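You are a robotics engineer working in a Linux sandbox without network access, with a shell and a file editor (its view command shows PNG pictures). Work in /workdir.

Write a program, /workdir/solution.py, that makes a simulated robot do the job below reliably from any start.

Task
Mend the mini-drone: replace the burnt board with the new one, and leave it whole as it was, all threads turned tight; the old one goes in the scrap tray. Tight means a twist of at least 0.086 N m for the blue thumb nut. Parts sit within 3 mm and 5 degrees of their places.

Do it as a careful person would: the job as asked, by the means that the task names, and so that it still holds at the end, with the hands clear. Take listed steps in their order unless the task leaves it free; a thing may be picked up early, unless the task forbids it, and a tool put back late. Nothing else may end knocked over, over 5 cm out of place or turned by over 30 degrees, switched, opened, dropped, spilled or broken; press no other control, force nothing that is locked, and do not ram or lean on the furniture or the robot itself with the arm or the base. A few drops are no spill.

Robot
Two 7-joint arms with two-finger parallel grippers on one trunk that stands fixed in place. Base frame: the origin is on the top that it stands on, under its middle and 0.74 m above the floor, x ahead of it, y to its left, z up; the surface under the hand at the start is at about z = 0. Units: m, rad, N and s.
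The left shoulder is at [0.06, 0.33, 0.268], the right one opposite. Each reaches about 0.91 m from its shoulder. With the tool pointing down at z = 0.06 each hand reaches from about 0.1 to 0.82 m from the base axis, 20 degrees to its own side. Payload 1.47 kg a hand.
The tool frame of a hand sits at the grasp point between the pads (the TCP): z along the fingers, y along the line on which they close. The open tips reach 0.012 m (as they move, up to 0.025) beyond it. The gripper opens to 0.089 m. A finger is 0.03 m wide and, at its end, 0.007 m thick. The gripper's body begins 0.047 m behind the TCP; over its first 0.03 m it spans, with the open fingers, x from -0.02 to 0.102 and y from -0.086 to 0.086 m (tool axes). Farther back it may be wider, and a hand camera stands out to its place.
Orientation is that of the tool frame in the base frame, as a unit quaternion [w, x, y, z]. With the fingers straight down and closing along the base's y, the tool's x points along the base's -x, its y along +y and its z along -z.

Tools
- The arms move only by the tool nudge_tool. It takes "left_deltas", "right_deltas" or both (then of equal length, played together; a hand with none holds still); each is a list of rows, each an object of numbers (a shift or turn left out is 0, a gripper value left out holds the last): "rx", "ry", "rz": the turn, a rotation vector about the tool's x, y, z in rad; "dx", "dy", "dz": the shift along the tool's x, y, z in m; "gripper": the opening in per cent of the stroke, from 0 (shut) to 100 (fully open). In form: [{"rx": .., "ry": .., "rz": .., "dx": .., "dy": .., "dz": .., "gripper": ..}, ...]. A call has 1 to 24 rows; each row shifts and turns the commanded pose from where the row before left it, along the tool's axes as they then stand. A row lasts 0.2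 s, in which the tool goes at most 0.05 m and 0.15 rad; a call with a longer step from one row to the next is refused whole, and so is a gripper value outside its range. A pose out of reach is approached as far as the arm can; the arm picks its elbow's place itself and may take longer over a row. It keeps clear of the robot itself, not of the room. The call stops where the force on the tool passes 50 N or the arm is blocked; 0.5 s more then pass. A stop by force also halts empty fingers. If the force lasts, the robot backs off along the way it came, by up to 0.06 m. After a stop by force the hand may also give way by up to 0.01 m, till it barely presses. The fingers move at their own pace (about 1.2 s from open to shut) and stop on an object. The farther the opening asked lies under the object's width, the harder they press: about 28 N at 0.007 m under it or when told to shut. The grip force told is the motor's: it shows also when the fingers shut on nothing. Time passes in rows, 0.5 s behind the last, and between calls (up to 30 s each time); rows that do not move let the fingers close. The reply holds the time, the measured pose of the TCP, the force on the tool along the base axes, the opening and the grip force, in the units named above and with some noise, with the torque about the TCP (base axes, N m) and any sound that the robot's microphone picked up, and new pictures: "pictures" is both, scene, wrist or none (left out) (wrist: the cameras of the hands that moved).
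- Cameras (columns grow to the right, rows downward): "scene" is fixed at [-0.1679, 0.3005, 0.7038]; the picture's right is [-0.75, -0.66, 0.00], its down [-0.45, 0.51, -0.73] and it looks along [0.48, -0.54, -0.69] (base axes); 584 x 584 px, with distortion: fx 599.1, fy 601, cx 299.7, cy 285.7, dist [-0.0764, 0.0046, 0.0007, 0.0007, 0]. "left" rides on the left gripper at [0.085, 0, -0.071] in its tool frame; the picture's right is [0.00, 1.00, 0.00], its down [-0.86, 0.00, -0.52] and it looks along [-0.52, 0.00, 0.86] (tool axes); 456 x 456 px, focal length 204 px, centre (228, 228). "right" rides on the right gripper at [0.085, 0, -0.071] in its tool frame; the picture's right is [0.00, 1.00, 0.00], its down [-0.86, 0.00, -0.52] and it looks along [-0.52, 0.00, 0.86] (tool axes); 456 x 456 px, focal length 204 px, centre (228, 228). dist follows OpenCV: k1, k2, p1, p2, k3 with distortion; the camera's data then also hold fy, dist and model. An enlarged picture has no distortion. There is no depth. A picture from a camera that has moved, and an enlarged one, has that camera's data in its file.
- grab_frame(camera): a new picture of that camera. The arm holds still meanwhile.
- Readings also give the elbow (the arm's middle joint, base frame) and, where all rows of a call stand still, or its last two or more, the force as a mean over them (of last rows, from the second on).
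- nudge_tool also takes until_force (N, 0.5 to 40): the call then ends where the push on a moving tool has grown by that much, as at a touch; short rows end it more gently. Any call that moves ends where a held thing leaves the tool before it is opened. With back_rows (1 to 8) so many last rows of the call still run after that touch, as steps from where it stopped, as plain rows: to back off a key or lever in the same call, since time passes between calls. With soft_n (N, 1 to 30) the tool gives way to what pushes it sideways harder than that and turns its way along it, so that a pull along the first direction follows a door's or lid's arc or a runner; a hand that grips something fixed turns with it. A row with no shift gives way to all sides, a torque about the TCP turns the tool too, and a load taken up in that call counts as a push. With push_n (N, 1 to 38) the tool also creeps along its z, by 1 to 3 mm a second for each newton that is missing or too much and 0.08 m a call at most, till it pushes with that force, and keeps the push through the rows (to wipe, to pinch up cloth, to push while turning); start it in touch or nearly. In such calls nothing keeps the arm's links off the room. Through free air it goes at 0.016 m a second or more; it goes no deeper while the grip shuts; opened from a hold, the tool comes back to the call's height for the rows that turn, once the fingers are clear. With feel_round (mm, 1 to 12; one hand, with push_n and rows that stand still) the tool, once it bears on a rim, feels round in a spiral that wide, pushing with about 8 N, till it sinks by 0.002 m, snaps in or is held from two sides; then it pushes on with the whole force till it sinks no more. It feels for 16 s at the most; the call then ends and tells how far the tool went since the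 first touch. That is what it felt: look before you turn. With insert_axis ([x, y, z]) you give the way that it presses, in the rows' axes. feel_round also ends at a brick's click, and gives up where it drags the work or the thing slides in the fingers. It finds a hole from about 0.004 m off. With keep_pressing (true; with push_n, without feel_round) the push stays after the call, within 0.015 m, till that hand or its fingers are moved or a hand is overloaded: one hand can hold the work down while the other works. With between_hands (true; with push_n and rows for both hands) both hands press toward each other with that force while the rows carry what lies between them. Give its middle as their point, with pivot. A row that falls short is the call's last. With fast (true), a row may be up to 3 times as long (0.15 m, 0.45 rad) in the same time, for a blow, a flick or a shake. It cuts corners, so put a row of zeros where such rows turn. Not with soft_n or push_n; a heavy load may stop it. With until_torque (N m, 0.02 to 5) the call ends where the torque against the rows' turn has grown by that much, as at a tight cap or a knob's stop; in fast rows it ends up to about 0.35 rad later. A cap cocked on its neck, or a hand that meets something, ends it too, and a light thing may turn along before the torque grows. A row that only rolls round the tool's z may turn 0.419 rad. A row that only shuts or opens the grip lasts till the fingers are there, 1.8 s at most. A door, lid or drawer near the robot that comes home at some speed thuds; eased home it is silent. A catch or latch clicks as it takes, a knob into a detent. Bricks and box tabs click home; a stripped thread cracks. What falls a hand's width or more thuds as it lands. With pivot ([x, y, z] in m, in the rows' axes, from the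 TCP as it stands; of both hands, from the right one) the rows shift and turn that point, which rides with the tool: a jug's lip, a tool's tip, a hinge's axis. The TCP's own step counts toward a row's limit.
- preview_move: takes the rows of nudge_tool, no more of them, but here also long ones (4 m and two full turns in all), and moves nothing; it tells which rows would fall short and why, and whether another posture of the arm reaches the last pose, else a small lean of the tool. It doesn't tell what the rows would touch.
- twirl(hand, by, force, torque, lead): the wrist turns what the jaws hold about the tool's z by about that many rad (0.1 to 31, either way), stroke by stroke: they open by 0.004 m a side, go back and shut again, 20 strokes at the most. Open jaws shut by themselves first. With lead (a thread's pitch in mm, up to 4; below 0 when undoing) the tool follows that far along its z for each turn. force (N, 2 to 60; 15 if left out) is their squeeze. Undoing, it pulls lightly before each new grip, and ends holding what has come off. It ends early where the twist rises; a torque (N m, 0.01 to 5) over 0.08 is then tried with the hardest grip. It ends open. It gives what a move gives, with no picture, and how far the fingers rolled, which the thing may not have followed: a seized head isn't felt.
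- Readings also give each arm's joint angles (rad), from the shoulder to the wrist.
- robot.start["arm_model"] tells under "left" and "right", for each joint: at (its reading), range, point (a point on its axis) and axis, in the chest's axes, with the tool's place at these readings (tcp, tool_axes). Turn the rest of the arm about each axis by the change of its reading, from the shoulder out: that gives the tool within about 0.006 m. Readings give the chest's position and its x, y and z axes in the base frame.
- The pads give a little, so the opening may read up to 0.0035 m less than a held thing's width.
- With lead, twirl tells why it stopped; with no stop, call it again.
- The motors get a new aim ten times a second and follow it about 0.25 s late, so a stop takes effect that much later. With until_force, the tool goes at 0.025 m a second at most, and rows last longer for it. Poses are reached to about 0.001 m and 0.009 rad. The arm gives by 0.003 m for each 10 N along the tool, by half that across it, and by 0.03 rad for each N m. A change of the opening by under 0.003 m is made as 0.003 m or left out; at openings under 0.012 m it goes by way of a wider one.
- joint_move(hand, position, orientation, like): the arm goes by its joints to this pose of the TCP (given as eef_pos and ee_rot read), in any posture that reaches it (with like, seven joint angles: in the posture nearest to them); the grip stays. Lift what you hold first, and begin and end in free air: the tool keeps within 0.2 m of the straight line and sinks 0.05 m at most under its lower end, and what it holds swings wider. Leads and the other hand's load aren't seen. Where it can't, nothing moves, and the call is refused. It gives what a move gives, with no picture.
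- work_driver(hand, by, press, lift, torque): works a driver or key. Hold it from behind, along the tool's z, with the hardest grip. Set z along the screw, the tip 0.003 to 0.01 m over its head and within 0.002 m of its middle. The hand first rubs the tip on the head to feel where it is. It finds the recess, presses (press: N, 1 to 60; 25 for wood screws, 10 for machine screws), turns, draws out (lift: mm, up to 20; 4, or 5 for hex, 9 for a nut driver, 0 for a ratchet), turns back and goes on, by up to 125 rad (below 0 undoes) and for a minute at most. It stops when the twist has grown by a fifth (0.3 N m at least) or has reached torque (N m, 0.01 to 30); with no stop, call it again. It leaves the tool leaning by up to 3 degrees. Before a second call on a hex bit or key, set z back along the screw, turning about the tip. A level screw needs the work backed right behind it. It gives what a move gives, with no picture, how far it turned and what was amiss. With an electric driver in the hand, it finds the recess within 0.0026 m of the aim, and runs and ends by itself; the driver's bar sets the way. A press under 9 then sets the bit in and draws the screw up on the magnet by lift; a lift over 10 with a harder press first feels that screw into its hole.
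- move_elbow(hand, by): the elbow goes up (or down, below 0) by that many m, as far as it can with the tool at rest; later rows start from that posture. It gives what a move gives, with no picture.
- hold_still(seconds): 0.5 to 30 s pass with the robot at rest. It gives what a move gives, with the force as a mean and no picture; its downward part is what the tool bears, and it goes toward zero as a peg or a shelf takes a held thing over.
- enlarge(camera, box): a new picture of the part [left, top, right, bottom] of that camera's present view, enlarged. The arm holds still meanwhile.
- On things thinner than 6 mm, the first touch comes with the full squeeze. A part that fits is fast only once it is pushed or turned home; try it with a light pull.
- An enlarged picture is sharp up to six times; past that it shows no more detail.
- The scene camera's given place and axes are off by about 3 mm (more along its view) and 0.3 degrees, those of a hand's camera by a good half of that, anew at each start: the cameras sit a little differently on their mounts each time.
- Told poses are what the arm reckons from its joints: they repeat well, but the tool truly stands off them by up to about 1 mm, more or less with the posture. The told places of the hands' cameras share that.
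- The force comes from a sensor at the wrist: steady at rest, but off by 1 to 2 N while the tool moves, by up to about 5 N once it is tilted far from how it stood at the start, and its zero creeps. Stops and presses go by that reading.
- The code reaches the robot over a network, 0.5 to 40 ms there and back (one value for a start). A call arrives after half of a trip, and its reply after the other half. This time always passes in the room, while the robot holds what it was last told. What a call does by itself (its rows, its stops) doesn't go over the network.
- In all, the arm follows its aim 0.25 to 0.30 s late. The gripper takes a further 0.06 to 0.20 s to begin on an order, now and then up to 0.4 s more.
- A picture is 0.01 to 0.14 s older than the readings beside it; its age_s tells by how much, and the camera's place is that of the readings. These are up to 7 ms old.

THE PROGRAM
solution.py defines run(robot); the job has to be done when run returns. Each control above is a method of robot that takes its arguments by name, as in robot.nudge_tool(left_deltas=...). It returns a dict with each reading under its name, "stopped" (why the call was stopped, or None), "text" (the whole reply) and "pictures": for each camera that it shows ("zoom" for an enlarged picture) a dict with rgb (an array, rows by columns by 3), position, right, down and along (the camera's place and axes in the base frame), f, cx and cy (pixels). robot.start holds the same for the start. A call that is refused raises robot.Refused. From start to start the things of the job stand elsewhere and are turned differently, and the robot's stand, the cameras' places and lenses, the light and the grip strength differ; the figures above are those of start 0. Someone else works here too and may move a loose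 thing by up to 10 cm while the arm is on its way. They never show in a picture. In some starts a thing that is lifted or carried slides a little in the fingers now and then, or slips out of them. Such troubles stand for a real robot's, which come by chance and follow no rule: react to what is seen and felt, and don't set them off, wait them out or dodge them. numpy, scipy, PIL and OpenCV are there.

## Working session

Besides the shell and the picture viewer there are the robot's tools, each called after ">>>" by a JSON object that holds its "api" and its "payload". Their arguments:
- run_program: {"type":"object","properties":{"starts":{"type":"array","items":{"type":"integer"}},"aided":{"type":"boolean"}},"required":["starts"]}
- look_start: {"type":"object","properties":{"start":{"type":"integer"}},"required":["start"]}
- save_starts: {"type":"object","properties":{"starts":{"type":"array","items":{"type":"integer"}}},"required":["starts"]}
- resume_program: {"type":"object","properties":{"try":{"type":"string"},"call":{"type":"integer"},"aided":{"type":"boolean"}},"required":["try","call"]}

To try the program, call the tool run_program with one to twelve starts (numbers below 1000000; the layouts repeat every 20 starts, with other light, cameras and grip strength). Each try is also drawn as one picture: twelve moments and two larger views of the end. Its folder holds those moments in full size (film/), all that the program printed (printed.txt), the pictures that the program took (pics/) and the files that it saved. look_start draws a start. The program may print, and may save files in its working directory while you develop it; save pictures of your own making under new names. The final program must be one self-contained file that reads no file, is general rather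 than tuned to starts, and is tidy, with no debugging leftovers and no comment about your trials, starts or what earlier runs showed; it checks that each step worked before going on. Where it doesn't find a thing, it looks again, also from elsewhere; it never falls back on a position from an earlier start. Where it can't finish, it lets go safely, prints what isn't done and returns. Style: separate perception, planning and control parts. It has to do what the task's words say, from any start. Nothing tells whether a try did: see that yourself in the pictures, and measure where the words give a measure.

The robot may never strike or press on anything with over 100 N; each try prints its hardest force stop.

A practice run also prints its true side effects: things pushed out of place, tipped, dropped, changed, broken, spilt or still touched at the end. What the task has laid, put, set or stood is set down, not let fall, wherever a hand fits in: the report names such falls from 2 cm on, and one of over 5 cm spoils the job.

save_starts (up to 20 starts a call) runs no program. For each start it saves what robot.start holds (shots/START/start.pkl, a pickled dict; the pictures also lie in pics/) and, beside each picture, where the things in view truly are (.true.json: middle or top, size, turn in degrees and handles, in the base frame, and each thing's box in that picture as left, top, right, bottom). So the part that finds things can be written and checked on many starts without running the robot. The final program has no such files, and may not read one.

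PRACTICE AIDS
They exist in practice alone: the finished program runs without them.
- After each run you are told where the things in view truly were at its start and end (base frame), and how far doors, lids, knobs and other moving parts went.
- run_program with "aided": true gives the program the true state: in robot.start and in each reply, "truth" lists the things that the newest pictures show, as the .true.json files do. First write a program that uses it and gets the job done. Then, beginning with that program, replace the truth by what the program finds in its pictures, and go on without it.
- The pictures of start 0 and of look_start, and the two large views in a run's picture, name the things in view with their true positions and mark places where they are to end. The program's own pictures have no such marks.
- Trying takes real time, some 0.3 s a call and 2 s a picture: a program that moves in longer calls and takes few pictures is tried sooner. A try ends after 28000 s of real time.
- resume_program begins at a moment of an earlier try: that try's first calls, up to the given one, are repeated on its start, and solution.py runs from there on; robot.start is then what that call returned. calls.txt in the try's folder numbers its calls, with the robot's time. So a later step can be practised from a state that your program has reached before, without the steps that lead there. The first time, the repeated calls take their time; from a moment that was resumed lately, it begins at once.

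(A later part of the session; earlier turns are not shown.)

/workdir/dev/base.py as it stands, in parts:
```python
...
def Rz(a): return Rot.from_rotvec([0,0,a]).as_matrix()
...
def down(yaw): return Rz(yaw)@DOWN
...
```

>>> {"api": "run_program", "payload": {"starts": [1,4,5,9,13,3], "aided": true}}

```text
start 1: the program ran to its end; ended at 30 s after 25 calls; force stops 0; side effects: none; picture: runs/009_start1/film.png
truly, at the start (base frame, m): ducted frame middle [0.184, -0.179, 0.03], turned -92.0 degrees; new board middle [0.264, 0.024, 0.01], turned 142.0 degrees; drone canopy middle [0.185, -0.179, 0.043], turned -92.0 degrees; blue thumb nut middle [0.154, -0.177, 0.059], turned -92.0 degrees; blue thumb nut middle [0.216, -0.18, 0.059], turned -92.0 degrees; burnt board middle [0.185, -0.179, 0.038], turned -92.0 degrees; scrap tray top [0.23, -0.35, 0.004], turned -93.0 degrees; mini-drone leaflet middle [0.543, -0.163, 0.133], turned -89.0 degrees; spares pad middle [0.312, -0.004, 0.004], turned -108.0 degrees; scrap tray middle [0.23, -0.35, 0.011], turned -93.0 degrees; lithium cell middle [0.381, 0.143, 0.041], turned -90.0 degrees; lithium cell middle [0.329, 0.143, 0.041], turned -90.0 degrees; lithium cell middle [0.381, 0.195, 0.041], turned -90.0 degrees; lithium cell middle [0.329, 0.195, 0.041], turned -90.0 degrees; red socket cap middle [0.243, 0.16, 0.014], turned -90.0 degrees; cell stand middle [0.355, 0.195, 0.009], turned -90.0 degrees
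truly, at the end (base frame, m): ducted frame middle [0.184, -0.179, 0.03], turned -92.0 degrees; new board middle [0.264, 0.024, 0.01], turned 142.0 degrees; drone canopy middle [0.185, -0.179, 0.043], turned -92.0 degrees; blue thumb nut middle [0.154, -0.177, 0.059], turned -92.0 degrees; blue thumb nut middle [0.216, -0.18, 0.059], turned -92.0 degrees; burnt board middle [0.185, -0.179, 0.038], turned -92.0 degrees; scrap tray top [0.23, -0.35, 0.004], turned -93.0 degrees; spares pad middle [0.312, -0.004, 0.004], turned -108.0 degrees; lithium cell middle [0.329, 0.143, 0.041], turned -90.0 degrees; red socket cap middle [0.243, 0.16, 0.014], turned -90.0 degrees; lithium cell middle [0.381, 0.143, 0.041], turned -90.0 degrees; brass thumb nut middle [0.187, 0.16, 0.012], turned 90.0 degrees; lithium cell middle [0.329, 0.195, 0.041], turned -90.0 degrees; small parts board middle [0.215, 0.195, 0.01], turned -90.0 degrees; lithium cell middle [0.381, 0.195, 0.041], turned -90.0 degrees; cell stand middle [0.355, 0.195, 0.009], turned -90.0 degrees
 0.19, 0.06], 'yaw': -92.0, 'tilt': 0, 'foot_top_z': [0.0, 0.061]}, {'name': 'new board', 'centre': [0.264, 0.024, 0.01], 'size': [0.034, 0.034, 0.009], 'yaw': 142.0, 'tilt': 14, 'foot_top_z': [0.0, 0.019]}, {'name': 'drone canopy', 'centre': [0.185, -0.179, 0.043], 'size': [0.045, 0.084, 0.02], 'yaw': -92.0, 'tilt': 0, 'foot_top_z': [0.033, 0.053]}, {'name': 'blue thumb nut', 'centre': [0.154, -0.177, 0.059], 'size': [0.016, 0.016, 0.012], 'yaw': -92.0, 'tilt': 0, 'foot_top_z': [0.053, 0.065]}, {'name': 'blue thumb nut', 'centre': [0.216, -0.18, 0.059], 'size': [0.016, 0.016, 0.012], 'yaw': -92.0, 'tilt': 0, 'foot_top_z': [0.053, 0.065]}, {'name': 'burnt board', 'centre': [0.185, -0.179, 0.038], 'size': [0.034, 0.034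, 0.009], 'yaw': -92.0, 'tilt': 0, 'foot_top_z': [0.033, 0.042]}, {'name': 'scrap tray', 'top': [0.23, -0.35, 0.004], 'size': [0.094, 0.094], 'yaw': -93.0}, {'name': 'scrap tray', 'centre': [0.23, -0.35, 0.011], 'size': [0.1, 0.1, 0.022], 'yaw': -93.0, 'tilt': 0, 'foot_top_z': [0.0, 0.022]}, {'name': 'spares pad', 'centre': [0.312, -0.004, 0.004], 'size': [0.085, 0.085, 0.008], 'yaw': -108.0, 'tilt': 0, 'foot_top_z': [0.0, 0.008]}, {'name': 'brass thumb nut', 'centre': [0.187, 0.16, 0.012], 'size': [0.02, 0.02, 0.012], 'yaw': 90.0, 'tilt': 0, 'foot_top_z': [0.006, 0.018]}, {'name': 'red socket cap', 'centre': [0.243, 0.16, 0.014], 'size': [0.022, 0.014, 0.016], 'yaw': -90.0, 'tilt': 0, 'foot_top_z': [0.006, 0.022]}, {'name': 'lithium cell', 'centre': [0.329, 0.143, 0.041], 'size': [0.021, 0.021, 0.07], 'yaw': -90.0, 'tilt': 180, 'foot_top_z': [0.006, 0.077]}, {'name': 'mini-drone leaflet', 'centre': [0.543, -0.163, 0.133], 'size': [0.42, 0.193, 0.265], 'yaw': -89.0, 'tilt': 0, 'foot_top_z': [0.0, 0.265]}, {'name': 'small parts board', 'centre': [0.215, 0.195, 0.01], 'size': [0.15, 0.11, 0.02], 'yaw': -90.0, 'tilt': 0, 'foot_top_z': [0.0, 0.02]}, {'name': 'lithium cell', 'centre': [0.381, 0.143, 0.041], 'size': [0.021, 0.021, 0.07], 'yaw': -90.0, 'tilt': 0, 'foot_top_z': [0.006, 0.077]}, {'name': 'lithium cell', 'centre': [0.329, 0.195, 0.041], 'size': [0.021, 0.021, 0.07], 'yaw': -90.0, 'tilt': 180, 'foot_top_z': [0.006, 0.077]}], 'pictures': {}} every row is in reach
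short [ 0.1538 -0.1778  0.1643] [ 0.1536 -0.1776  0.1476] left hand out of reach, approached as far as the arm can: row 2 (row 2: the arm would meet the other arm; short by 0.017 m and 0.0 rad) | left joints allow a turn about the tool's z of: [0.524, 0.0]
wall 5159.241775512695

start 4: the program ran to its end; ended at 33 s after 29 calls; force stops 0; side effects: none; picture: runs/009_start4/film.png
truly, at the start (base frame, m): ducted frame middle [0.188, -0.147, 0.03], turned -90.0 degrees; new board middle [0.074, 0.039, 0.011], turned -17.0 degrees; drone canopy middle [0.189, -0.147, 0.043], turned -90.0 degrees; blue thumb nut middle [0.158, -0.147, 0.059], turned -90.0 degrees; blue thumb nut middle [0.22, -0.147, 0.059], turned -90.0 degrees; burnt board middle [0.189, -0.147, 0.038], turned -90.0 degrees; scrap tray top [0.18, -0.35, 0.004], turned -93.0 degrees; mini-drone leaflet middle [0.461, -0.208, 0.133], turned -93.0 degrees; lithium cell middle [0.331, 0.143, 0.041], turned -90.0 degrees; lithium cell middle [0.279, 0.143, 0.041], turned -90.0 degrees; lithium cell middle [0.331, 0.195, 0.041], turned -90.0 degrees; scrap tray middle [0.18, -0.35, 0.011], turned -93.0 degrees; lithium cell middle [0.279, 0.195, 0.041], turned -90.0 degrees; cell stand middle [0.305, 0.195, 0.009], turned -90.0 degrees; spares pad middle [0.121, 0.048, 0.004], turned -89.0 degrees; red socket cap middle [0.193, 0.16, 0.014], turned -90.0 degrees
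truly, at the end (base frame, m): ducted frame middle [0.188, -0.147, 0.03], turned -90.0 degrees; new board middle [0.074, 0.039, 0.011], turned -17.0 degrees; drone canopy middle [0.189, -0.147, 0.043], turned -90.0 degrees; blue thumb nut middle [0.158, -0.147, 0.059], turned -90.0 degrees; blue thumb nut middle [0.22, -0.147, 0.059], turned -90.0 degrees; burnt board middle [0.189, -0.147, 0.038], turned -90.0 degrees; scrap tray top [0.18, -0.35, 0.004], turned -93.0 degrees; spares pad middle [0.121, 0.048, 0.004], turned -89.0 degrees; brass thumb nut middle [0.137, 0.16, 0.012], turned 90.0 degrees; red socket cap middle [0.193, 0.16, 0.014], turned -90.0 degrees; small parts board middle [0.165, 0.195, 0.01], turned -90.0 degrees; lithium cell middle [0.279, 0.143, 0.041], turned -90.0 degrees; brass thumb nut middle [0.137, 0.23, 0.012], turned 90.0 degrees; purple fuse middle [0.193, 0.23, 0.024], turned -90.0 degrees; lithium cell middle [0.279, 0.195, 0.041], turned -90.0 degrees; lithium cell middle [0.331, 0.143, 0.041], turned -90.0 degrees
t': 0, 'foot_top_z': [0.0, 0.061]}, {'name': 'new board', 'centre': [0.074, 0.039, 0.011], 'size': [0.034, 0.034, 0.009], 'yaw': -17.0, 'tilt': 19, 'foot_top_z': [0.0, 0.023]}, {'name': 'drone canopy', 'centre': [0.189, -0.147, 0.043], 'size': [0.045, 0.084, 0.02], 'yaw': -90.0, 'tilt': 0, 'foot_top_z': [0.033, 0.053]}, {'name': 'blue thumb nut', 'centre': [0.158, -0.147, 0.059], 'size': [0.016, 0.016, 0.012], 'yaw': -90.0, 'tilt': 0, 'foot_top_z': [0.053, 0.065]}, {'name': 'blue thumb nut', 'centre': [0.22, -0.147, 0.059], 'size': [0.016, 0.016, 0.012], 'yaw': -90.0, 'tilt': 0, 'foot_top_z': [0.053, 0.065]}, {'name': 'burnt board', 'centre': [0.189, -0.147, 0.038], 'size': [0.034, 0.034, 0.009], 'yaw': -90.0, 'tilt':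 0, 'foot_top_z': [0.033, 0.042]}, {'name': 'scrap tray', 'top': [0.18, -0.35, 0.004], 'size': [0.094, 0.094], 'yaw': -93.0}, {'name': 'spares pad', 'centre': [0.121, 0.048, 0.004], 'size': [0.085, 0.085, 0.008], 'yaw': -89.0, 'tilt': 0, 'foot_top_z': [0.0, 0.008]}, {'name': 'scrap tray', 'centre': [0.18, -0.35, 0.011], 'size': [0.1, 0.1, 0.022], 'yaw': -93.0, 'tilt': 0, 'foot_top_z': [0.0, 0.022]}, {'name': 'mini-drone leaflet', 'centre': [0.461, -0.208, 0.133], 'size': [0.42, 0.193, 0.265], 'yaw': -93.0, 'tilt': 0, 'foot_top_z': [0.0, 0.265]}, {'name': 'lithium cell', 'centre': [0.279, 0.143, 0.041], 'size': [0.021, 0.021, 0.07], 'yaw': -90.0, 'tilt': 180, 'foot_top_z': [0.006, 0.077]}, {'name': 'brass thumb nut', 'centre': [0.137, 0.16, 0.012], 'size': [0.02, 0.02, 0.012], 'yaw': 90.0, 'tilt': 0, 'foot_top_z': [0.006, 0.018]}, {'name': 'red socket cap', 'centre': [0.193, 0.16, 0.014], 'size': [0.022, 0.014, 0.016], 'yaw': -90.0, 'tilt': 0, 'foot_top_z': [0.006, 0.022]}, {'name': 'lithium cell', 'centre': [0.331, 0.143, 0.041], 'size': [0.021, 0.021, 0.07], 'yaw': -90.0, 'tilt': 0, 'foot_top_z': [0.006, 0.077]}, {'name': 'small parts board', 'centre': [0.165, 0.195, 0.01], 'size': [0.15, 0.11, 0.02], 'yaw': -90.0, 'tilt': 0, 'foot_top_z': [0.0, 0.02]}, {'name': 'lithium cell', 'centre': [0.279, 0.195, 0.041], 'size': [0.021, 0.021, 0.07], 'yaw': -90.0, 'tilt': 180, 'foot_top_z': [0.006, 0.077]}], 'pictures': {}} every row is in reach
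0 [ 0.  0. -1.] 5 left hand would fall short: row 3, 4, 5 (row 3: the arm would meet the robot's body; short by 0.006 m and 0.0 rad; no clear posture reaches the last pose from here)
0.3 [-0.2826  0.0864 -0.9553] 5 every row is in reach
0.6 [-0.54    0.1651 -0.8253] 6 every row is in reach
wall 5163.12117934227

start 5: the program ran to its end; ended at 31 s after 25 calls; force stops 0; side effects: none; picture: runs/009_start5/film.png
truly, at the start (base frame, m): ducted frame middle [0.211, -0.162, 0.03], turned -98.0 degrees; new board middle [0.458, -0.169, 0.005], turned -76.0 degrees; drone canopy middle [0.212, -0.162, 0.043], turned -98.0 degrees; blue thumb nut middle [0.181, -0.158, 0.059], turned -98.0 degrees; blue thumb nut middle [0.243, -0.166, 0.059], turned -98.0 degrees; burnt board middle [0.212, -0.162, 0.038], turned -98.0 degrees; scrap tray top [0.28, -0.35, 0.004], turned -93.0 degrees; scrap tray middle [0.28, -0.35, 0.011], turned -93.0 degrees; mini-drone leaflet middle [0.61, -0.151, 0.133], turned -89.0 degrees; lithium cell middle [0.431, 0.143, 0.041], turned -90.0 degrees; lithium cell middle [0.379, 0.143, 0.041], turned -90.0 degrees; lithium cell middle [0.431, 0.195, 0.041], turned -90.0 degrees; spares pad middle [0.28, 0.01, 0.004], turned -86.0 degrees; lithium cell middle [0.379, 0.195, 0.041], turned -90.0 degrees; cell stand middle [0.405, 0.195, 0.009], turned -90.0 degrees; lithium cell middle [0.431, 0.247, 0.041], turned -90.0 degrees
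truly, at the end (base frame, m): ducted frame middle [0.211, -0.162, 0.03], turned -98.0 degrees; new board middle [0.458, -0.169, 0.005], turned -76.0 degrees; drone canopy middle [0.212, -0.162, 0.043], turned -98.0 degrees; blue thumb nut middle [0.181, -0.158, 0.059], turned -98.0 degrees; blue thumb nut middle [0.243, -0.166, 0.059], turned -98.0 degrees; burnt board middle [0.212, -0.162, 0.038], turned -98.0 degrees; scrap tray top [0.28, -0.35, 0.004], turned -93.0 degrees; mini-drone leaflet middle [0.61, -0.151, 0.133], turned -89.0 degrees; spares pad middle [0.28, 0.01, 0.004], turned -86.0 degrees; scrap tray middle [0.28, -0.35, 0.011], turned -93.0 degrees; lithium cell middle [0.431, 0.143, 0.041], turned -90.0 degrees; lithium cell middle [0.379, 0.143, 0.041], turned -90.0 degrees; lithium cell middle [0.431, 0.195, 0.041], turned -90.0 degrees; lithium cell middle [0.379, 0.195, 0.041], turned -90.0 degrees; red socket cap middle [0.293, 0.16, 0.014], turned -90.0 degrees; cell stand middle [0.405, 0.195, 0.009], turned -90.0 degrees
41], 'size': [0.021, 0.021, 0.07], 'yaw': -90.0, 'tilt': 180, 'foot_top_z': [0.006, 0.077]}], 'pictures': {}} every row is in reach
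-1 {'stopped': None, 'every row is in reach': '', 'truth': [{'name': 'ducted frame', 'centre': [0.211, -0.162, 0.03], 'size': [0.19, 0.19, 0.06], 'yaw': -98.0, 'tilt': 0, 'foot_top_z': [0.0, 0.061]}, {'name': 'new board', 'centre': [0.458, -0.169, 0.005], 'size': [0.034, 0.034, 0.009], 'yaw': -76.0, 'tilt': 0, 'foot_top_z': [0.0, 0.009]}, {'name': 'drone canopy', 'centre': [0.212, -0.162, 0.043], 'size': [0.045, 0.084, 0.02], 'yaw': -98.0, 'tilt': 0, 'foot_top_z': [0.033, 0.053]}, {'name': 'blue thumb nut', 'centre': [0.181, -0.158, 0.059], 'size': [0.016, 0.016, 0.012], 'yaw': -98.0, 'tilt': 0, 'foot_top_z': [0.053, 0.065]}, {'name': 'blue thumb nut', 'centre': [0.243, -0.166, 0.059], 'size': [0.016, 0.016, 0.012], 'yaw': -98.0, 'tilt': 0, 'foot_top_z': [0.053, 0.065]}, {'name': 'burnt board', 'centre': [0.212, -0.162, 0.038], 'size': [0.034, 0.034, 0.009], 'yaw': -98.0, 'tilt': 0, 'foot_top_z': [0.033, 0.042]}, {'name': 'scrap tray', 'top': [0.28, -0.35, 0.004], 'size': [0.094, 0.094], 'yaw': -93.0}, {'name': 'spares pad', 'centre': [0.28, 0.01, 0.004], 'size': [0.085, 0.085, 0.008], 'yaw': -86.0, 'tilt': 0, 'foot_top_z': [0.0, 0.008]}, {'name': 'scrap tray', 'centre': [0.28, -0.35, 0.011], 'size': [0.1, 0.1, 0.022], 'yaw': -93.0, 'tilt': 0, 'foot_top_z': [0.0, 0.022]}, {'name': 'brass thumb nut', 'centre': [0.237, 0.16, 0.012], 'size': [0.02, 0.02, 0.012], 'yaw': 90.0, 'tilt': 0, 'foot_top_z': [0.006, 0.018]}, {'name': 'red socket cap', 'centre': [0.293, 0.16, 0.014], 'size': [0.022, 0.014, 0.016], 'yaw': -90.0, 'tilt': 0, 'foot_top_z': [0.006, 0.022]}, {'name': 'lithium cell', 'centre': [0.379, 0.143, 0.041], 'size': [0.021, 0.021, 0.07], 'yaw': -90.0, 'tilt': 180, 'foot_top_z': [0.006, 0.077]}, {'name': 'small parts board', 'centre': [0.265, 0.195, 0.01], 'size': [0.15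, 0.11, 0.02], 'yaw': -90.0, 'tilt': 0, 'foot_top_z': [0.0, 0.02]}, {'name': 'lithium cell', 'centre': [0.431, 0.143, 0.041], 'size': [0.021, 0.021, 0.07], 'yaw': -90.0, 'tilt': 0, 'foot_top_z': [0.006, 0.077]}, {'name': 'brass thumb nut', 'centre': [0.237, 0.23, 0.012], 'size': [0.02, 0.02, 0.012], 'yaw': 90.0, 'tilt': 0, 'foot_top_z': [0.006, 0.018]}, {'name': 'lithium cell', 'centre': [0.379, 0.195, 0.041], 'size': [0.021, 0.021, 0.07], 'yaw': -90.0, 'tilt': 180, 'foot_top_z': [0.006, 0.077]}], 'pictures': {}} every row is in reach
wall 5159.172438383102

start 9: the program ran to its end; ended at 30 s after 25 calls; force stops 0; side effects: none; picture: runs/009_start9/film.png
truly, at the start (base frame, m): ducted frame middle [0.207, -0.162, 0.03], turned -80.0 degrees; new board middle [0.249, -0.001, 0.011], turned -155.0 degrees; drone canopy middle [0.208, -0.162, 0.043], turned -80.0 degrees; blue thumb nut middle [0.177, -0.167, 0.059], turned -80.0 degrees; blue thumb nut middle [0.238, -0.157, 0.059], turned -80.0 degrees; burnt board middle [0.208, -0.162, 0.038], turned -80.0 degrees; scrap tray top [0.28, -0.35, 0.004], turned -93.0 degrees; mini-drone leaflet middle [0.531, -0.173, 0.133], turned -99.0 degrees; lithium cell middle [0.431, 0.143, 0.041], turned -90.0 degrees; lithium cell middle [0.379, 0.143, 0.041], turned -90.0 degrees; spares pad middle [0.29, 0.023, 0.004], turned -68.0 degrees; lithium cell middle [0.431, 0.195, 0.041], turned -90.0 degrees; lithium cell middle [0.379, 0.195, 0.041], turned -90.0 degrees; cell stand middle [0.405, 0.195, 0.009], turned -90.0 degrees; red socket cap middle [0.293, 0.16, 0.014], turned -90.0 degrees; scrap tray middle [0.28, -0.35, 0.011], turned -93.0 degrees
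truly, at the end (base frame, m): ducted frame middle [0.207, -0.162, 0.03], turned -80.0 degrees; new board middle [0.249, -0.001, 0.011], turned -155.0 degrees; drone canopy middle [0.208, -0.162, 0.043], turned -80.0 degrees; blue thumb nut middle [0.177, -0.167, 0.059], turned -80.0 degrees; blue thumb nut middle [0.238, -0.157, 0.059], turned -80.0 degrees; burnt board middle [0.208, -0.162, 0.038], turned -80.0 degrees; scrap tray top [0.28, -0.35, 0.004], turned -93.0 degrees; spares pad middle [0.29, 0.023, 0.004], turned -68.0 degrees; brass thumb nut middle [0.237, 0.16, 0.012], turned 90.0 degrees; red socket cap middle [0.293, 0.16, 0.014], turned -90.0 degrees; lithium cell middle [0.379, 0.143, 0.041], turned -90.0 degrees; small parts board middle [0.265, 0.195, 0.01], turned -90.0 degrees; lithium cell middle [0.431, 0.143, 0.041], turned -90.0 degrees; lithium cell middle [0.379, 0.195, 0.041], turned -90.0 degrees; purple fuse middle [0.293, 0.23, 0.024], turned -90.0 degrees; brass thumb nut middle [0.237, 0.23, 0.012], turned 90.0 degrees
], 'size': [0.02, 0.02, 0.012], 'yaw': 90.0, 'tilt': 0, 'foot_top_z': [0.006, 0.018]}], 'pictures': {}} every row is in reach
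-1 {'stopped': None, 'every row is in reach': '', 'truth': [{'name': 'ducted frame', 'centre': [0.207, -0.162, 0.03], 'size': [0.19, 0.19, 0.06], 'yaw': -80.0, 'tilt': 0, 'foot_top_z': [0.0, 0.061]}, {'name': 'new board', 'centre': [0.249, -0.001, 0.011], 'size': [0.034, 0.034, 0.009], 'yaw': -155.0, 'tilt': 22, 'foot_top_z': [0.0, 0.022]}, {'name': 'drone canopy', 'centre': [0.208, -0.162, 0.043], 'size': [0.045, 0.084, 0.02], 'yaw': -80.0, 'tilt': 0, 'foot_top_z': [0.033, 0.053]}, {'name': 'blue thumb nut', 'centre': [0.177, -0.167, 0.059], 'size': [0.016, 0.016, 0.012], 'yaw': -80.0, 'tilt': 0, 'foot_top_z': [0.053, 0.065]}, {'name': 'blue thumb nut', 'centre': [0.238, -0.157, 0.059], 'size': [0.016, 0.016, 0.012], 'yaw': -80.0, 'tilt': 0, 'foot_top_z': [0.053, 0.065]}, {'name': 'burnt board', 'centre': [0.208, -0.162, 0.038], 'size': [0.034, 0.034, 0.009], 'yaw': -80.0, 'tilt': 0, 'foot_top_z': [0.033, 0.042]}, {'name': 'scrap tray', 'top': [0.28, -0.35, 0.004], 'size': [0.094, 0.094], 'yaw': -93.0}, {'name': 'scrap tray', 'centre': [0.28, -0.35, 0.011], 'size': [0.1, 0.1, 0.022], 'yaw': -93.0, 'tilt': 0, 'foot_top_z': [0.0, 0.022]}, {'name': 'spares pad', 'centre': [0.29, 0.023, 0.004], 'size': [0.085, 0.085, 0.008], 'yaw': -68.0, 'tilt': 0, 'foot_top_z': [0.0, 0.008]}, {'name': 'mini-drone leaflet', 'centre': [0.531, -0.173, 0.133], 'size': [0.42, 0.193, 0.265], 'yaw': -99.0, 'tilt': 0, 'foot_top_z': [0.0, 0.265]}, {'name': 'brass thumb nut', 'centre': [0.237, 0.16, 0.012], 'size': [0.02, 0.02, 0.012], 'yaw': 90.0, 'tilt': 0, 'foot_top_z': [0.006, 0.018]}, {'name': 'red socket cap', 'centre': [0.293, 0.16, 0.014], 'size': [0.022, 0.014, 0.016], 'yaw': -90.0, 'tilt': 0, 'foot_top_z': [0.006, 0.022]}, {'name': 'lithium cell', 'centre': [0.379, 0.143, 0.041], 'size':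 [0.021, 0.021, 0.07], 'yaw': -90.0, 'tilt': 180, 'foot_top_z': [0.006, 0.077]}, {'name': 'small parts board', 'centre': [0.265, 0.195, 0.01], 'size': [0.15, 0.11, 0.02], 'yaw': -90.0, 'tilt': 0, 'foot_top_z': [0.0, 0.02]}, {'name': 'lithium cell', 'centre': [0.431, 0.143, 0.041], 'size': [0.021, 0.021, 0.07], 'yaw': -90.0, 'tilt': 0, 'foot_top_z': [0.006, 0.077]}, {'name': 'brass thumb nut', 'centre': [0.237, 0.23, 0.012], 'size': [0.02, 0.02, 0.012], 'yaw': 90.0, 'tilt': 0, 'foot_top_z': [0.006, 0.018]}], 'pictures': {}} every row is in reach
wall 5180.652762889862

start 13: the program ran to its end; ended at 30 s after 25 calls; force stops 0; side effects: none; picture: runs/009_start13/film.png
truly, at the start (base frame, m): ducted frame middle [0.19, -0.119, 0.03], turned -78.0 degrees; new board middle [0.272, 0.136, 0.013], turned 5.0 degrees; drone canopy middle [0.191, -0.119, 0.043], turned -78.0 degrees; blue thumb nut middle [0.16, -0.126, 0.059], turned -78.0 degrees; blue thumb nut middle [0.221, -0.113, 0.059], turned -78.0 degrees; burnt board middle [0.191, -0.119, 0.038], turned -78.0 degrees; scrap tray top [0.23, -0.3, 0.004], turned -93.0 degrees; scrap tray middle [0.23, -0.3, 0.011], turned -93.0 degrees; mini-drone leaflet middle [0.459, -0.155, 0.133], turned -88.0 degrees; lithium cell middle [0.381, 0.193, 0.041], turned -90.0 degrees; lithium cell middle [0.329, 0.193, 0.041], turned -90.0 degrees; spares pad middle [0.264, 0.091, 0.004], turned -71.0 degrees; lithium cell middle [0.381, 0.245, 0.041], turned -90.0 degrees; lithium cell middle [0.329, 0.245, 0.041], turned -90.0 degrees; cell stand middle [0.355, 0.245, 0.009], turned -90.0 degrees; lithium cell middle [0.381, 0.297, 0.041], turned -90.0 degrees
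truly, at the end (base frame, m): ducted frame middle [0.19, -0.119, 0.03], turned -78.0 degrees; new board middle [0.272, 0.136, 0.013], turned 5.0 degrees; drone canopy middle [0.191, -0.119, 0.043], turned -78.0 degrees; blue thumb nut middle [0.16, -0.126, 0.059], turned -78.0 degrees; blue thumb nut middle [0.221, -0.113, 0.059], turned -78.0 degrees; burnt board middle [0.191, -0.119, 0.038], turned -78.0 degrees; scrap tray top [0.23, -0.3, 0.004], turned -93.0 degrees; lithium cell middle [0.329, 0.193, 0.041], turned -90.0 degrees; spares pad middle [0.264, 0.091, 0.004], turned -71.0 degrees; red socket cap middle [0.243, 0.21, 0.014], turned -90.0 degrees; lithium cell middle [0.381, 0.193, 0.041], turned -90.0 degrees; lithium cell middle [0.329, 0.245, 0.041], turned -90.0 degrees; brass thumb nut middle [0.187, 0.21, 0.012], turned 90.0 degrees; small parts board middle [0.215, 0.245, 0.01], turned -90.0 degrees; lithium cell middle [0.381, 0.245, 0.041], turned -90.0 degrees; purple fuse middle [0.243, 0.28, 0.024], turned -90.0 degrees
41], 'size': [0.021, 0.021, 0.07], 'yaw': -90.0, 'tilt': 180, 'foot_top_z': [0.006, 0.077]}], 'pictures': {}} every row is in reach
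-1 {'stopped': None, 'every row is in reach': '', 'truth': [{'name': 'ducted frame', 'centre': [0.19, -0.119, 0.03], 'size': [0.19, 0.19, 0.06], 'yaw': -78.0, 'tilt': 0, 'foot_top_z': [0.0, 0.061]}, {'name': 'new board', 'centre': [0.272, 0.136, 0.013], 'size': [0.034, 0.034, 0.009], 'yaw': 5.0, 'tilt': 0, 'foot_top_z': [0.008, 0.017]}, {'name': 'drone canopy', 'centre': [0.191, -0.119, 0.043], 'size': [0.045, 0.084, 0.02], 'yaw': -78.0, 'tilt': 0, 'foot_top_z': [0.033, 0.053]}, {'name': 'blue thumb nut', 'centre': [0.16, -0.126, 0.059], 'size': [0.016, 0.016, 0.012], 'yaw': -78.0, 'tilt': 0, 'foot_top_z': [0.053, 0.065]}, {'name': 'blue thumb nut', 'centre': [0.221, -0.113, 0.059], 'size': [0.016, 0.016, 0.012], 'yaw': -78.0, 'tilt': 0, 'foot_top_z': [0.053, 0.065]}, {'name': 'burnt board', 'centre': [0.191, -0.119, 0.038], 'size': [0.034, 0.034, 0.009], 'yaw': -78.0, 'tilt': 0, 'foot_top_z': [0.033, 0.042]}, {'name': 'scrap tray', 'top': [0.23, -0.3, 0.004], 'size': [0.094, 0.094], 'yaw': -93.0}, {'name': 'scrap tray', 'centre': [0.23, -0.3, 0.011], 'size': [0.1, 0.1, 0.022], 'yaw': -93.0, 'tilt': 0, 'foot_top_z': [0.0, 0.022]}, {'name': 'spares pad', 'centre': [0.264, 0.091, 0.004], 'size': [0.085, 0.085, 0.008], 'yaw': -71.0, 'tilt': 0, 'foot_top_z': [0.0, 0.008]}, {'name': 'mini-drone leaflet', 'centre': [0.459, -0.155, 0.133], 'size': [0.42, 0.193, 0.265], 'yaw': -88.0, 'tilt': 0, 'foot_top_z': [0.0, 0.265]}, {'name': 'brass thumb nut', 'centre': [0.187, 0.21, 0.012], 'size': [0.02, 0.02, 0.012], 'yaw': 90.0, 'tilt': 0, 'foot_top_z': [0.006, 0.018]}, {'name': 'red socket cap', 'centre': [0.243, 0.21, 0.014], 'size': [0.022, 0.014, 0.016], 'yaw': -90.0, 'tilt': 0, 'foot_top_z': [0.006, 0.022]}, {'name': 'lithium cell', 'centre': [0.329, 0.193, 0.041], 'size': [0.021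, 0.021, 0.07], 'yaw': -90.0, 'tilt': 180, 'foot_top_z': [0.006, 0.077]}, {'name': 'small parts board', 'centre': [0.215, 0.245, 0.01], 'size': [0.15, 0.11, 0.02], 'yaw': -90.0, 'tilt': 0, 'foot_top_z': [0.0, 0.02]}, {'name': 'lithium cell', 'centre': [0.381, 0.193, 0.041], 'size': [0.021, 0.021, 0.07], 'yaw': -90.0, 'tilt': 0, 'foot_top_z': [0.006, 0.077]}, {'name': 'lithium cell', 'centre': [0.329, 0.245, 0.041], 'size': [0.021, 0.021, 0.07], 'yaw': -90.0, 'tilt': 180, 'foot_top_z': [0.006, 0.077]}], 'pictures': {}} every row is in reach
wall 5178.6516289711

start 3: the program ran to its end; ended at 30 s after 25 calls; force stops 0; side effects: none; picture: runs/009_start3/film.png
truly, at the start (base frame, m): ducted frame middle [0.237, -0.117, 0.03], turned -91.0 degrees; drone canopy middle [0.238, -0.117, 0.043], turned -91.0 degrees; blue thumb nut middle [0.207, -0.117, 0.059], turned -91.0 degrees; blue thumb nut middle [0.269, -0.118, 0.059], turned -91.0 degrees; burnt board middle [0.238, -0.117, 0.038], turned -91.0 degrees; scrap tray top [0.23, -0.3, 0.004], turned -93.0 degrees; mini-drone leaflet middle [0.509, -0.219, 0.133], turned -77.0 degrees; scrap tray middle [0.23, -0.3, 0.011], turned -93.0 degrees; lithium cell middle [0.381, 0.193, 0.041], turned -90.0 degrees; lithium cell middle [0.329, 0.193, 0.041], turned -90.0 degrees; lithium cell middle [0.381, 0.245, 0.041], turned -90.0 degrees; spares pad middle [0.217, 0.087, 0.004], turned -102.0 degrees; lithium cell middle [0.329, 0.245, 0.041], turned -90.0 degrees; cell stand middle [0.355, 0.245, 0.009], turned -90.0 degrees
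truly, at the end (base frame, m): ducted frame middle [0.237, -0.117, 0.03], turned -91.0 degrees; new board middle [0.202, 0.12, 0.013], turned 38.0 degrees; drone canopy middle [0.238, -0.117, 0.043], turned -91.0 degrees; blue thumb nut middle [0.207, -0.117, 0.059], turned -91.0 degrees; blue thumb nut middle [0.269, -0.118, 0.059], turned -91.0 degrees; burnt board middle [0.238, -0.117, 0.038], turned -91.0 degrees; scrap tray top [0.23, -0.3, 0.004], turned -93.0 degrees; spares pad middle [0.217, 0.087, 0.004], turned -102.0 degrees; brass thumb nut middle [0.187, 0.21, 0.012], turned 90.0 degrees; red socket cap middle [0.243, 0.21, 0.014], turned -90.0 degrees; lithium cell middle [0.329, 0.193, 0.041], turned -90.0 degrees; small parts board middle [0.215, 0.245, 0.01], turned -90.0 degrees; purple fuse middle [0.243, 0.28, 0.024], turned -90.0 degrees; lithium cell middle [0.329, 0.245, 0.041], turned -90.0 degrees; brass thumb nut middle [0.187, 0.28, 0.012], turned 90.0 degrees; lithium cell middle [0.381, 0.193, 0.041], turned -90.0 degrees
'size': [0.021, 0.021, 0.07], 'yaw': -90.0, 'tilt': 180, 'foot_top_z': [0.006, 0.077]}], 'pictures': {}} every row is in reach
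-1 {'stopped': None, 'every row is in reach': '', 'truth': [{'name': 'ducted frame', 'centre': [0.237, -0.117, 0.03], 'size': [0.19, 0.19, 0.06], 'yaw': -91.0, 'tilt': 0, 'foot_top_z': [0.0, 0.061]}, {'name': 'new board', 'centre': [0.202, 0.12, 0.013], 'size': [0.034, 0.034, 0.009], 'yaw': 38.0, 'tilt': 0, 'foot_top_z': [0.008, 0.017]}, {'name': 'drone canopy', 'centre': [0.238, -0.117, 0.043], 'size': [0.045, 0.084, 0.02], 'yaw': -91.0, 'tilt': 0, 'foot_top_z': [0.033, 0.053]}, {'name': 'blue thumb nut', 'centre': [0.207, -0.117, 0.059], 'size': [0.016, 0.016, 0.012], 'yaw': -91.0, 'tilt': 0, 'foot_top_z': [0.053, 0.065]}, {'name': 'blue thumb nut', 'centre': [0.269, -0.118, 0.059], 'size': [0.016, 0.016, 0.012], 'yaw': -91.0, 'tilt': 0, 'foot_top_z': [0.053, 0.065]}, {'name': 'burnt board', 'centre': [0.238, -0.117, 0.038], 'size': [0.034, 0.034, 0.009], 'yaw': -91.0, 'tilt': 0, 'foot_top_z': [0.033, 0.042]}, {'name': 'scrap tray', 'top': [0.23, -0.3, 0.004], 'size': [0.094, 0.094], 'yaw': -93.0}, {'name': 'scrap tray', 'centre': [0.23, -0.3, 0.011], 'size': [0.1, 0.1, 0.022], 'yaw': -93.0, 'tilt': 0, 'foot_top_z': [0.0, 0.022]}, {'name': 'spares pad', 'centre': [0.217, 0.087, 0.004], 'size': [0.085, 0.085, 0.008], 'yaw': -102.0, 'tilt': 0, 'foot_top_z': [0.0, 0.008]}, {'name': 'mini-drone leaflet', 'centre': [0.509, -0.219, 0.133], 'size': [0.42, 0.193, 0.265], 'yaw': -77.0, 'tilt': 0, 'foot_top_z': [0.0, 0.265]}, {'name': 'lithium cell', 'centre': [0.329, 0.193, 0.041], 'size': [0.021, 0.021, 0.07], 'yaw': -90.0, 'tilt': 180, 'foot_top_z': [0.006, 0.077]}, {'name': 'brass thumb nut', 'centre': [0.187, 0.21, 0.012], 'size': [0.02, 0.02, 0.012], 'yaw': 90.0, 'tilt': 0, 'foot_top_z': [0.006, 0.018]}, {'name': 'red socket cap', 'centre': [0.243, 0.21, 0.014], 'size': [0.022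, 0.014, 0.016], 'yaw': -90.0, 'tilt': 0, 'foot_top_z': [0.006, 0.022]}, {'name': 'lithium cell', 'centre': [0.381, 0.193, 0.041], 'size': [0.021, 0.021, 0.07], 'yaw': -90.0, 'tilt': 0, 'foot_top_z': [0.006, 0.077]}, {'name': 'small parts board', 'centre': [0.215, 0.245, 0.01], 'size': [0.15, 0.11, 0.02], 'yaw': -90.0, 'tilt': 0, 'foot_top_z': [0.0, 0.02]}, {'name': 'lithium cell', 'centre': [0.329, 0.245, 0.041], 'size': [0.021, 0.021, 0.07], 'yaw': -90.0, 'tilt': 180, 'foot_top_z': [0.006, 0.077]}], 'pictures': {}} every row is in reach
wall 5158.581089019775
```

```bash
cd /workdir; ls runs; grep wall runs/*/printed.txt | tail -12
```

```text
002_start0
003_start0
004_start0
005_start0
006_start0
007_start0
008_start0
009_start1
009_start13
009_start3
009_start4
009_start5
009_start9
runs/009_start1/printed.txt:wall 5117.348886013031
runs/009_start1/printed.txt:wall 5159.241775512695
runs/009_start13/printed.txt:wall 5140.297511577606
runs/009_start13/printed.txt:wall 5178.6516289711
runs/009_start3/printed.txt:wall 5118.071206331253
runs/009_start3/printed.txt:wall 5158.581089019775
runs/009_start4/printed.txt:wall 5118.1385152339935
runs/009_start4/printed.txt:wall 5163.12117934227
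runs/009_start5/printed.txt:wall 5117.265827178955
runs/009_start5/printed.txt:wall 5159.172438383102
runs/009_start9/printed.txt:wall 5143.179827928543
runs/009_start9/printed.txt:wall 5180.652762889862
```

```bash
cd /workdir
python3 - <<'EOF'
import pickle
from PIL import Image
im=Image.new('RGB',(456*3,456*2))
for i,s in enumerate((4,5,13)):
    for j,n in enumerate(('wide0','wide1')):
        im.paste(Image.fromarray(pickle.load(open(f'runs/009_start{s}/{n}.pkl','rb'))['rgb']),(456*i,456*j))
im.save('view/a.png')
im=Image.new('RGB',(228*6,228*3))
for i,s in enumerate((1,3,4,5,9,13)):
    for j,n in enumerate(('new0','cal0','cal1')):
        im.paste(Image.fromarray(pickle.load(open(f'runs/009_start{s}/{n}.pkl','rb'))['rgb']).resize((228,228),Image.LANCZOS),(228*i,228*j))
im.save('view/b.png')
EOF
grep -ho "reach$\|would fall short.*" runs/009_start*/printed.txt | cut -c1-200; grep -h short runs/009_start*/printed.txt | cut -c1-200 | grep -v truth
```

```text
reach
reach
reach
reach
reach
reach
reach
reach
would fall short: row 3, 4, 5 (row 3: the arm would meet the robot's body; short by 0.006 m and 0.0 rad; no clear posture reaches the last pose from here)
reach
reach
reach
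reach
reach
reach
short [ 0.1538 -0.1778  0.1643] [ 0.1536 -0.1776  0.1476] left hand out of reach, approached as far as the arm can: row 2 (row 2: the arm would meet the other arm; short by 0.017 m and 0.0 rad) | left
0 [ 0.  0. -1.] 5 left hand would fall short: row 3, 4, 5 (row 3: the arm would meet the robot's body; short by 0.006 m and 0.0 rad; no clear posture reaches the last pose from here)
```

View /workdir/view/a.png

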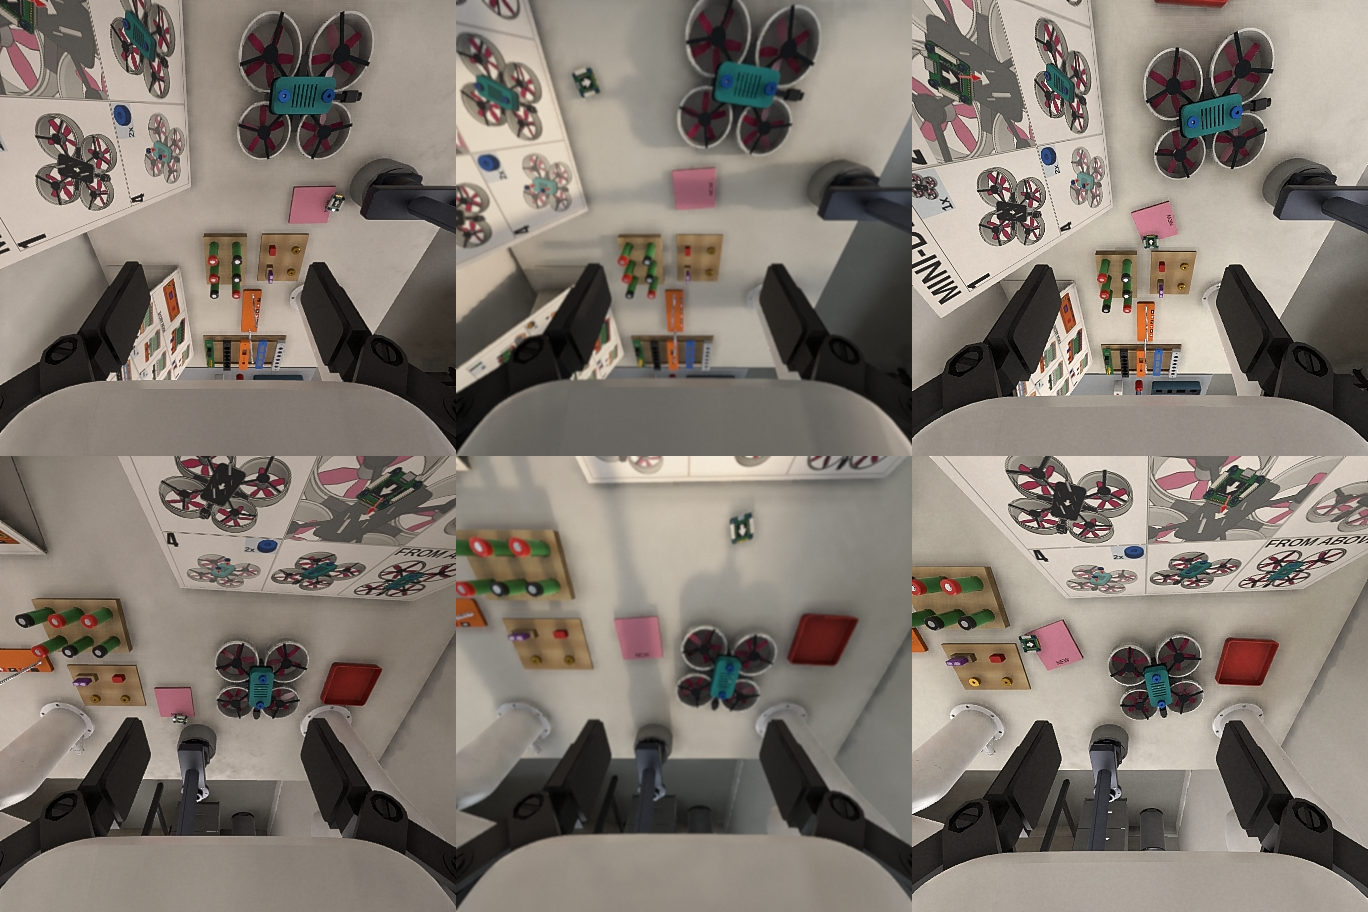

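View /workdir/view/b.png

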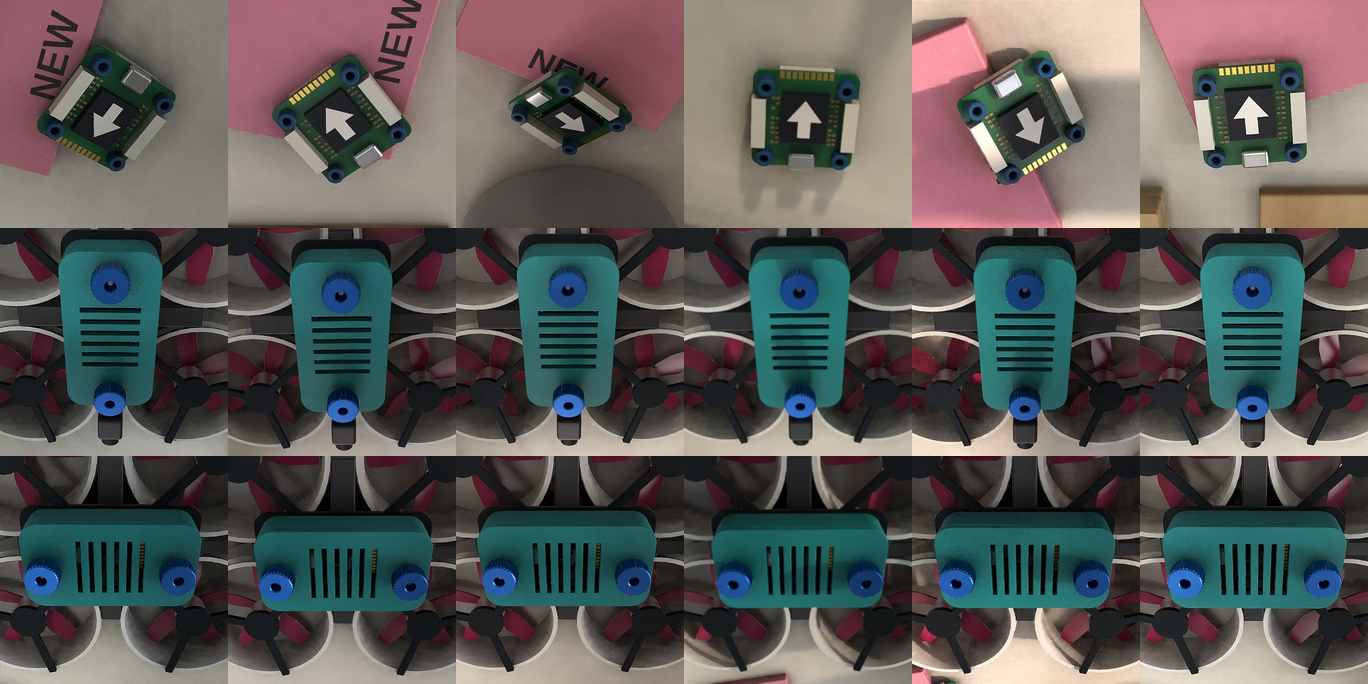

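```bash
cd /workdir; grep -h "eef_pos" runs/009_start1/printed.txt | cut -c1-260; cat > /tmp/r.py <<'EOF'
exec(open('dev/base.py').read())
def rect(z,c,yaw,half,res):
    n=int(2*half/res); g=(np.arange(n)+0.5)*res-half
    X,Y=np.meshgrid(g,-g); P=np.stack([X,Y,0*X],-1)@Rz(yaw).T+c
    Q=(P-z['position'])@np.array([z['right'],z['down'],z['along']]).T
    u=(z['f']*Q[...,0]/Q[...,2]+z['cx']-0.5).astype('f4'); v=(z['f']*Q[...,1]/Q[...,2]+z['cy']-0.5).astype('f4')
    im=cv2.remap(z['rgb'],u,v,cv2.INTER_CUBIC)
    for k in range(-40,41,5):
        x=int((k*1e-3+half)/res)
        if 0<=x<n:
            cv2.line(im,(x,0),(x,8),(255,255,0),1); cv2.line(im,(0,x),(8,x),(255,255,0),1)
    return im
L=lambda f:pickle.load(open(f,'rb'))
a=rect(L('runs/008_start0/new3.pkl'),[0.353,-0.087,0.007],np.radians(22),0.0225,0.00009)
b=rect(L('runs/008_start0/bare3.pkl'),[0.204,-0.108,0.033],np.radians(206),0.05,0.0002)
c=rect(L('runs/008_start0/canpark.pkl'),[0.37,-0.011,0.02],np.radians(90),0.05,0.0002)
cv2.imwrite('view/a.png',np.hstack([x[:499,:499] for x in (a,b,c)])[...,::-1])
print({k:v for k,v in L('runs/008_start0/new3.pkl').items() if k not in('rgb','truth')})
EOF
python3 /tmp/r.py
```

```text
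eef_pos=[0.3598, -0.3598, 0.58] ee_rot=[0.001, 0.248, 0.969, 0.001] ft_force=[0.1, 0.3, 0.1] ft_torque=[-0.06, 0.03, -0.01] grip_width=0.0888 grasp_force=0.1 joint angles=[-0.01, -0.211, -0.066, 1.166, -0.012, 2.185, -2.723] t=6.7 stop=None
{'position': array([ 0.354 , -0.0877,  0.1647]), 'right': array([-0.9528, -0.3036,  0.0025]), 'down': array([-0.3036,  0.9528,  0.0026]), 'along': array([-0.0032,  0.0017, -1.    ]), 'f': 1220.7, 'cx': 228.0, 'cy': 228.0, 'age_s': 0.111, 'tool': (array([ 0.3426, -0.0534,  0.0605]), array([[ 0.26186946, -0.9527363 ,  0.15400625],
       [-0.81591613, -0.30378202, -0.49193227],
       [ 0.51546606,  0.00316586, -0.85690415]])), 'w': 0.0464}
```

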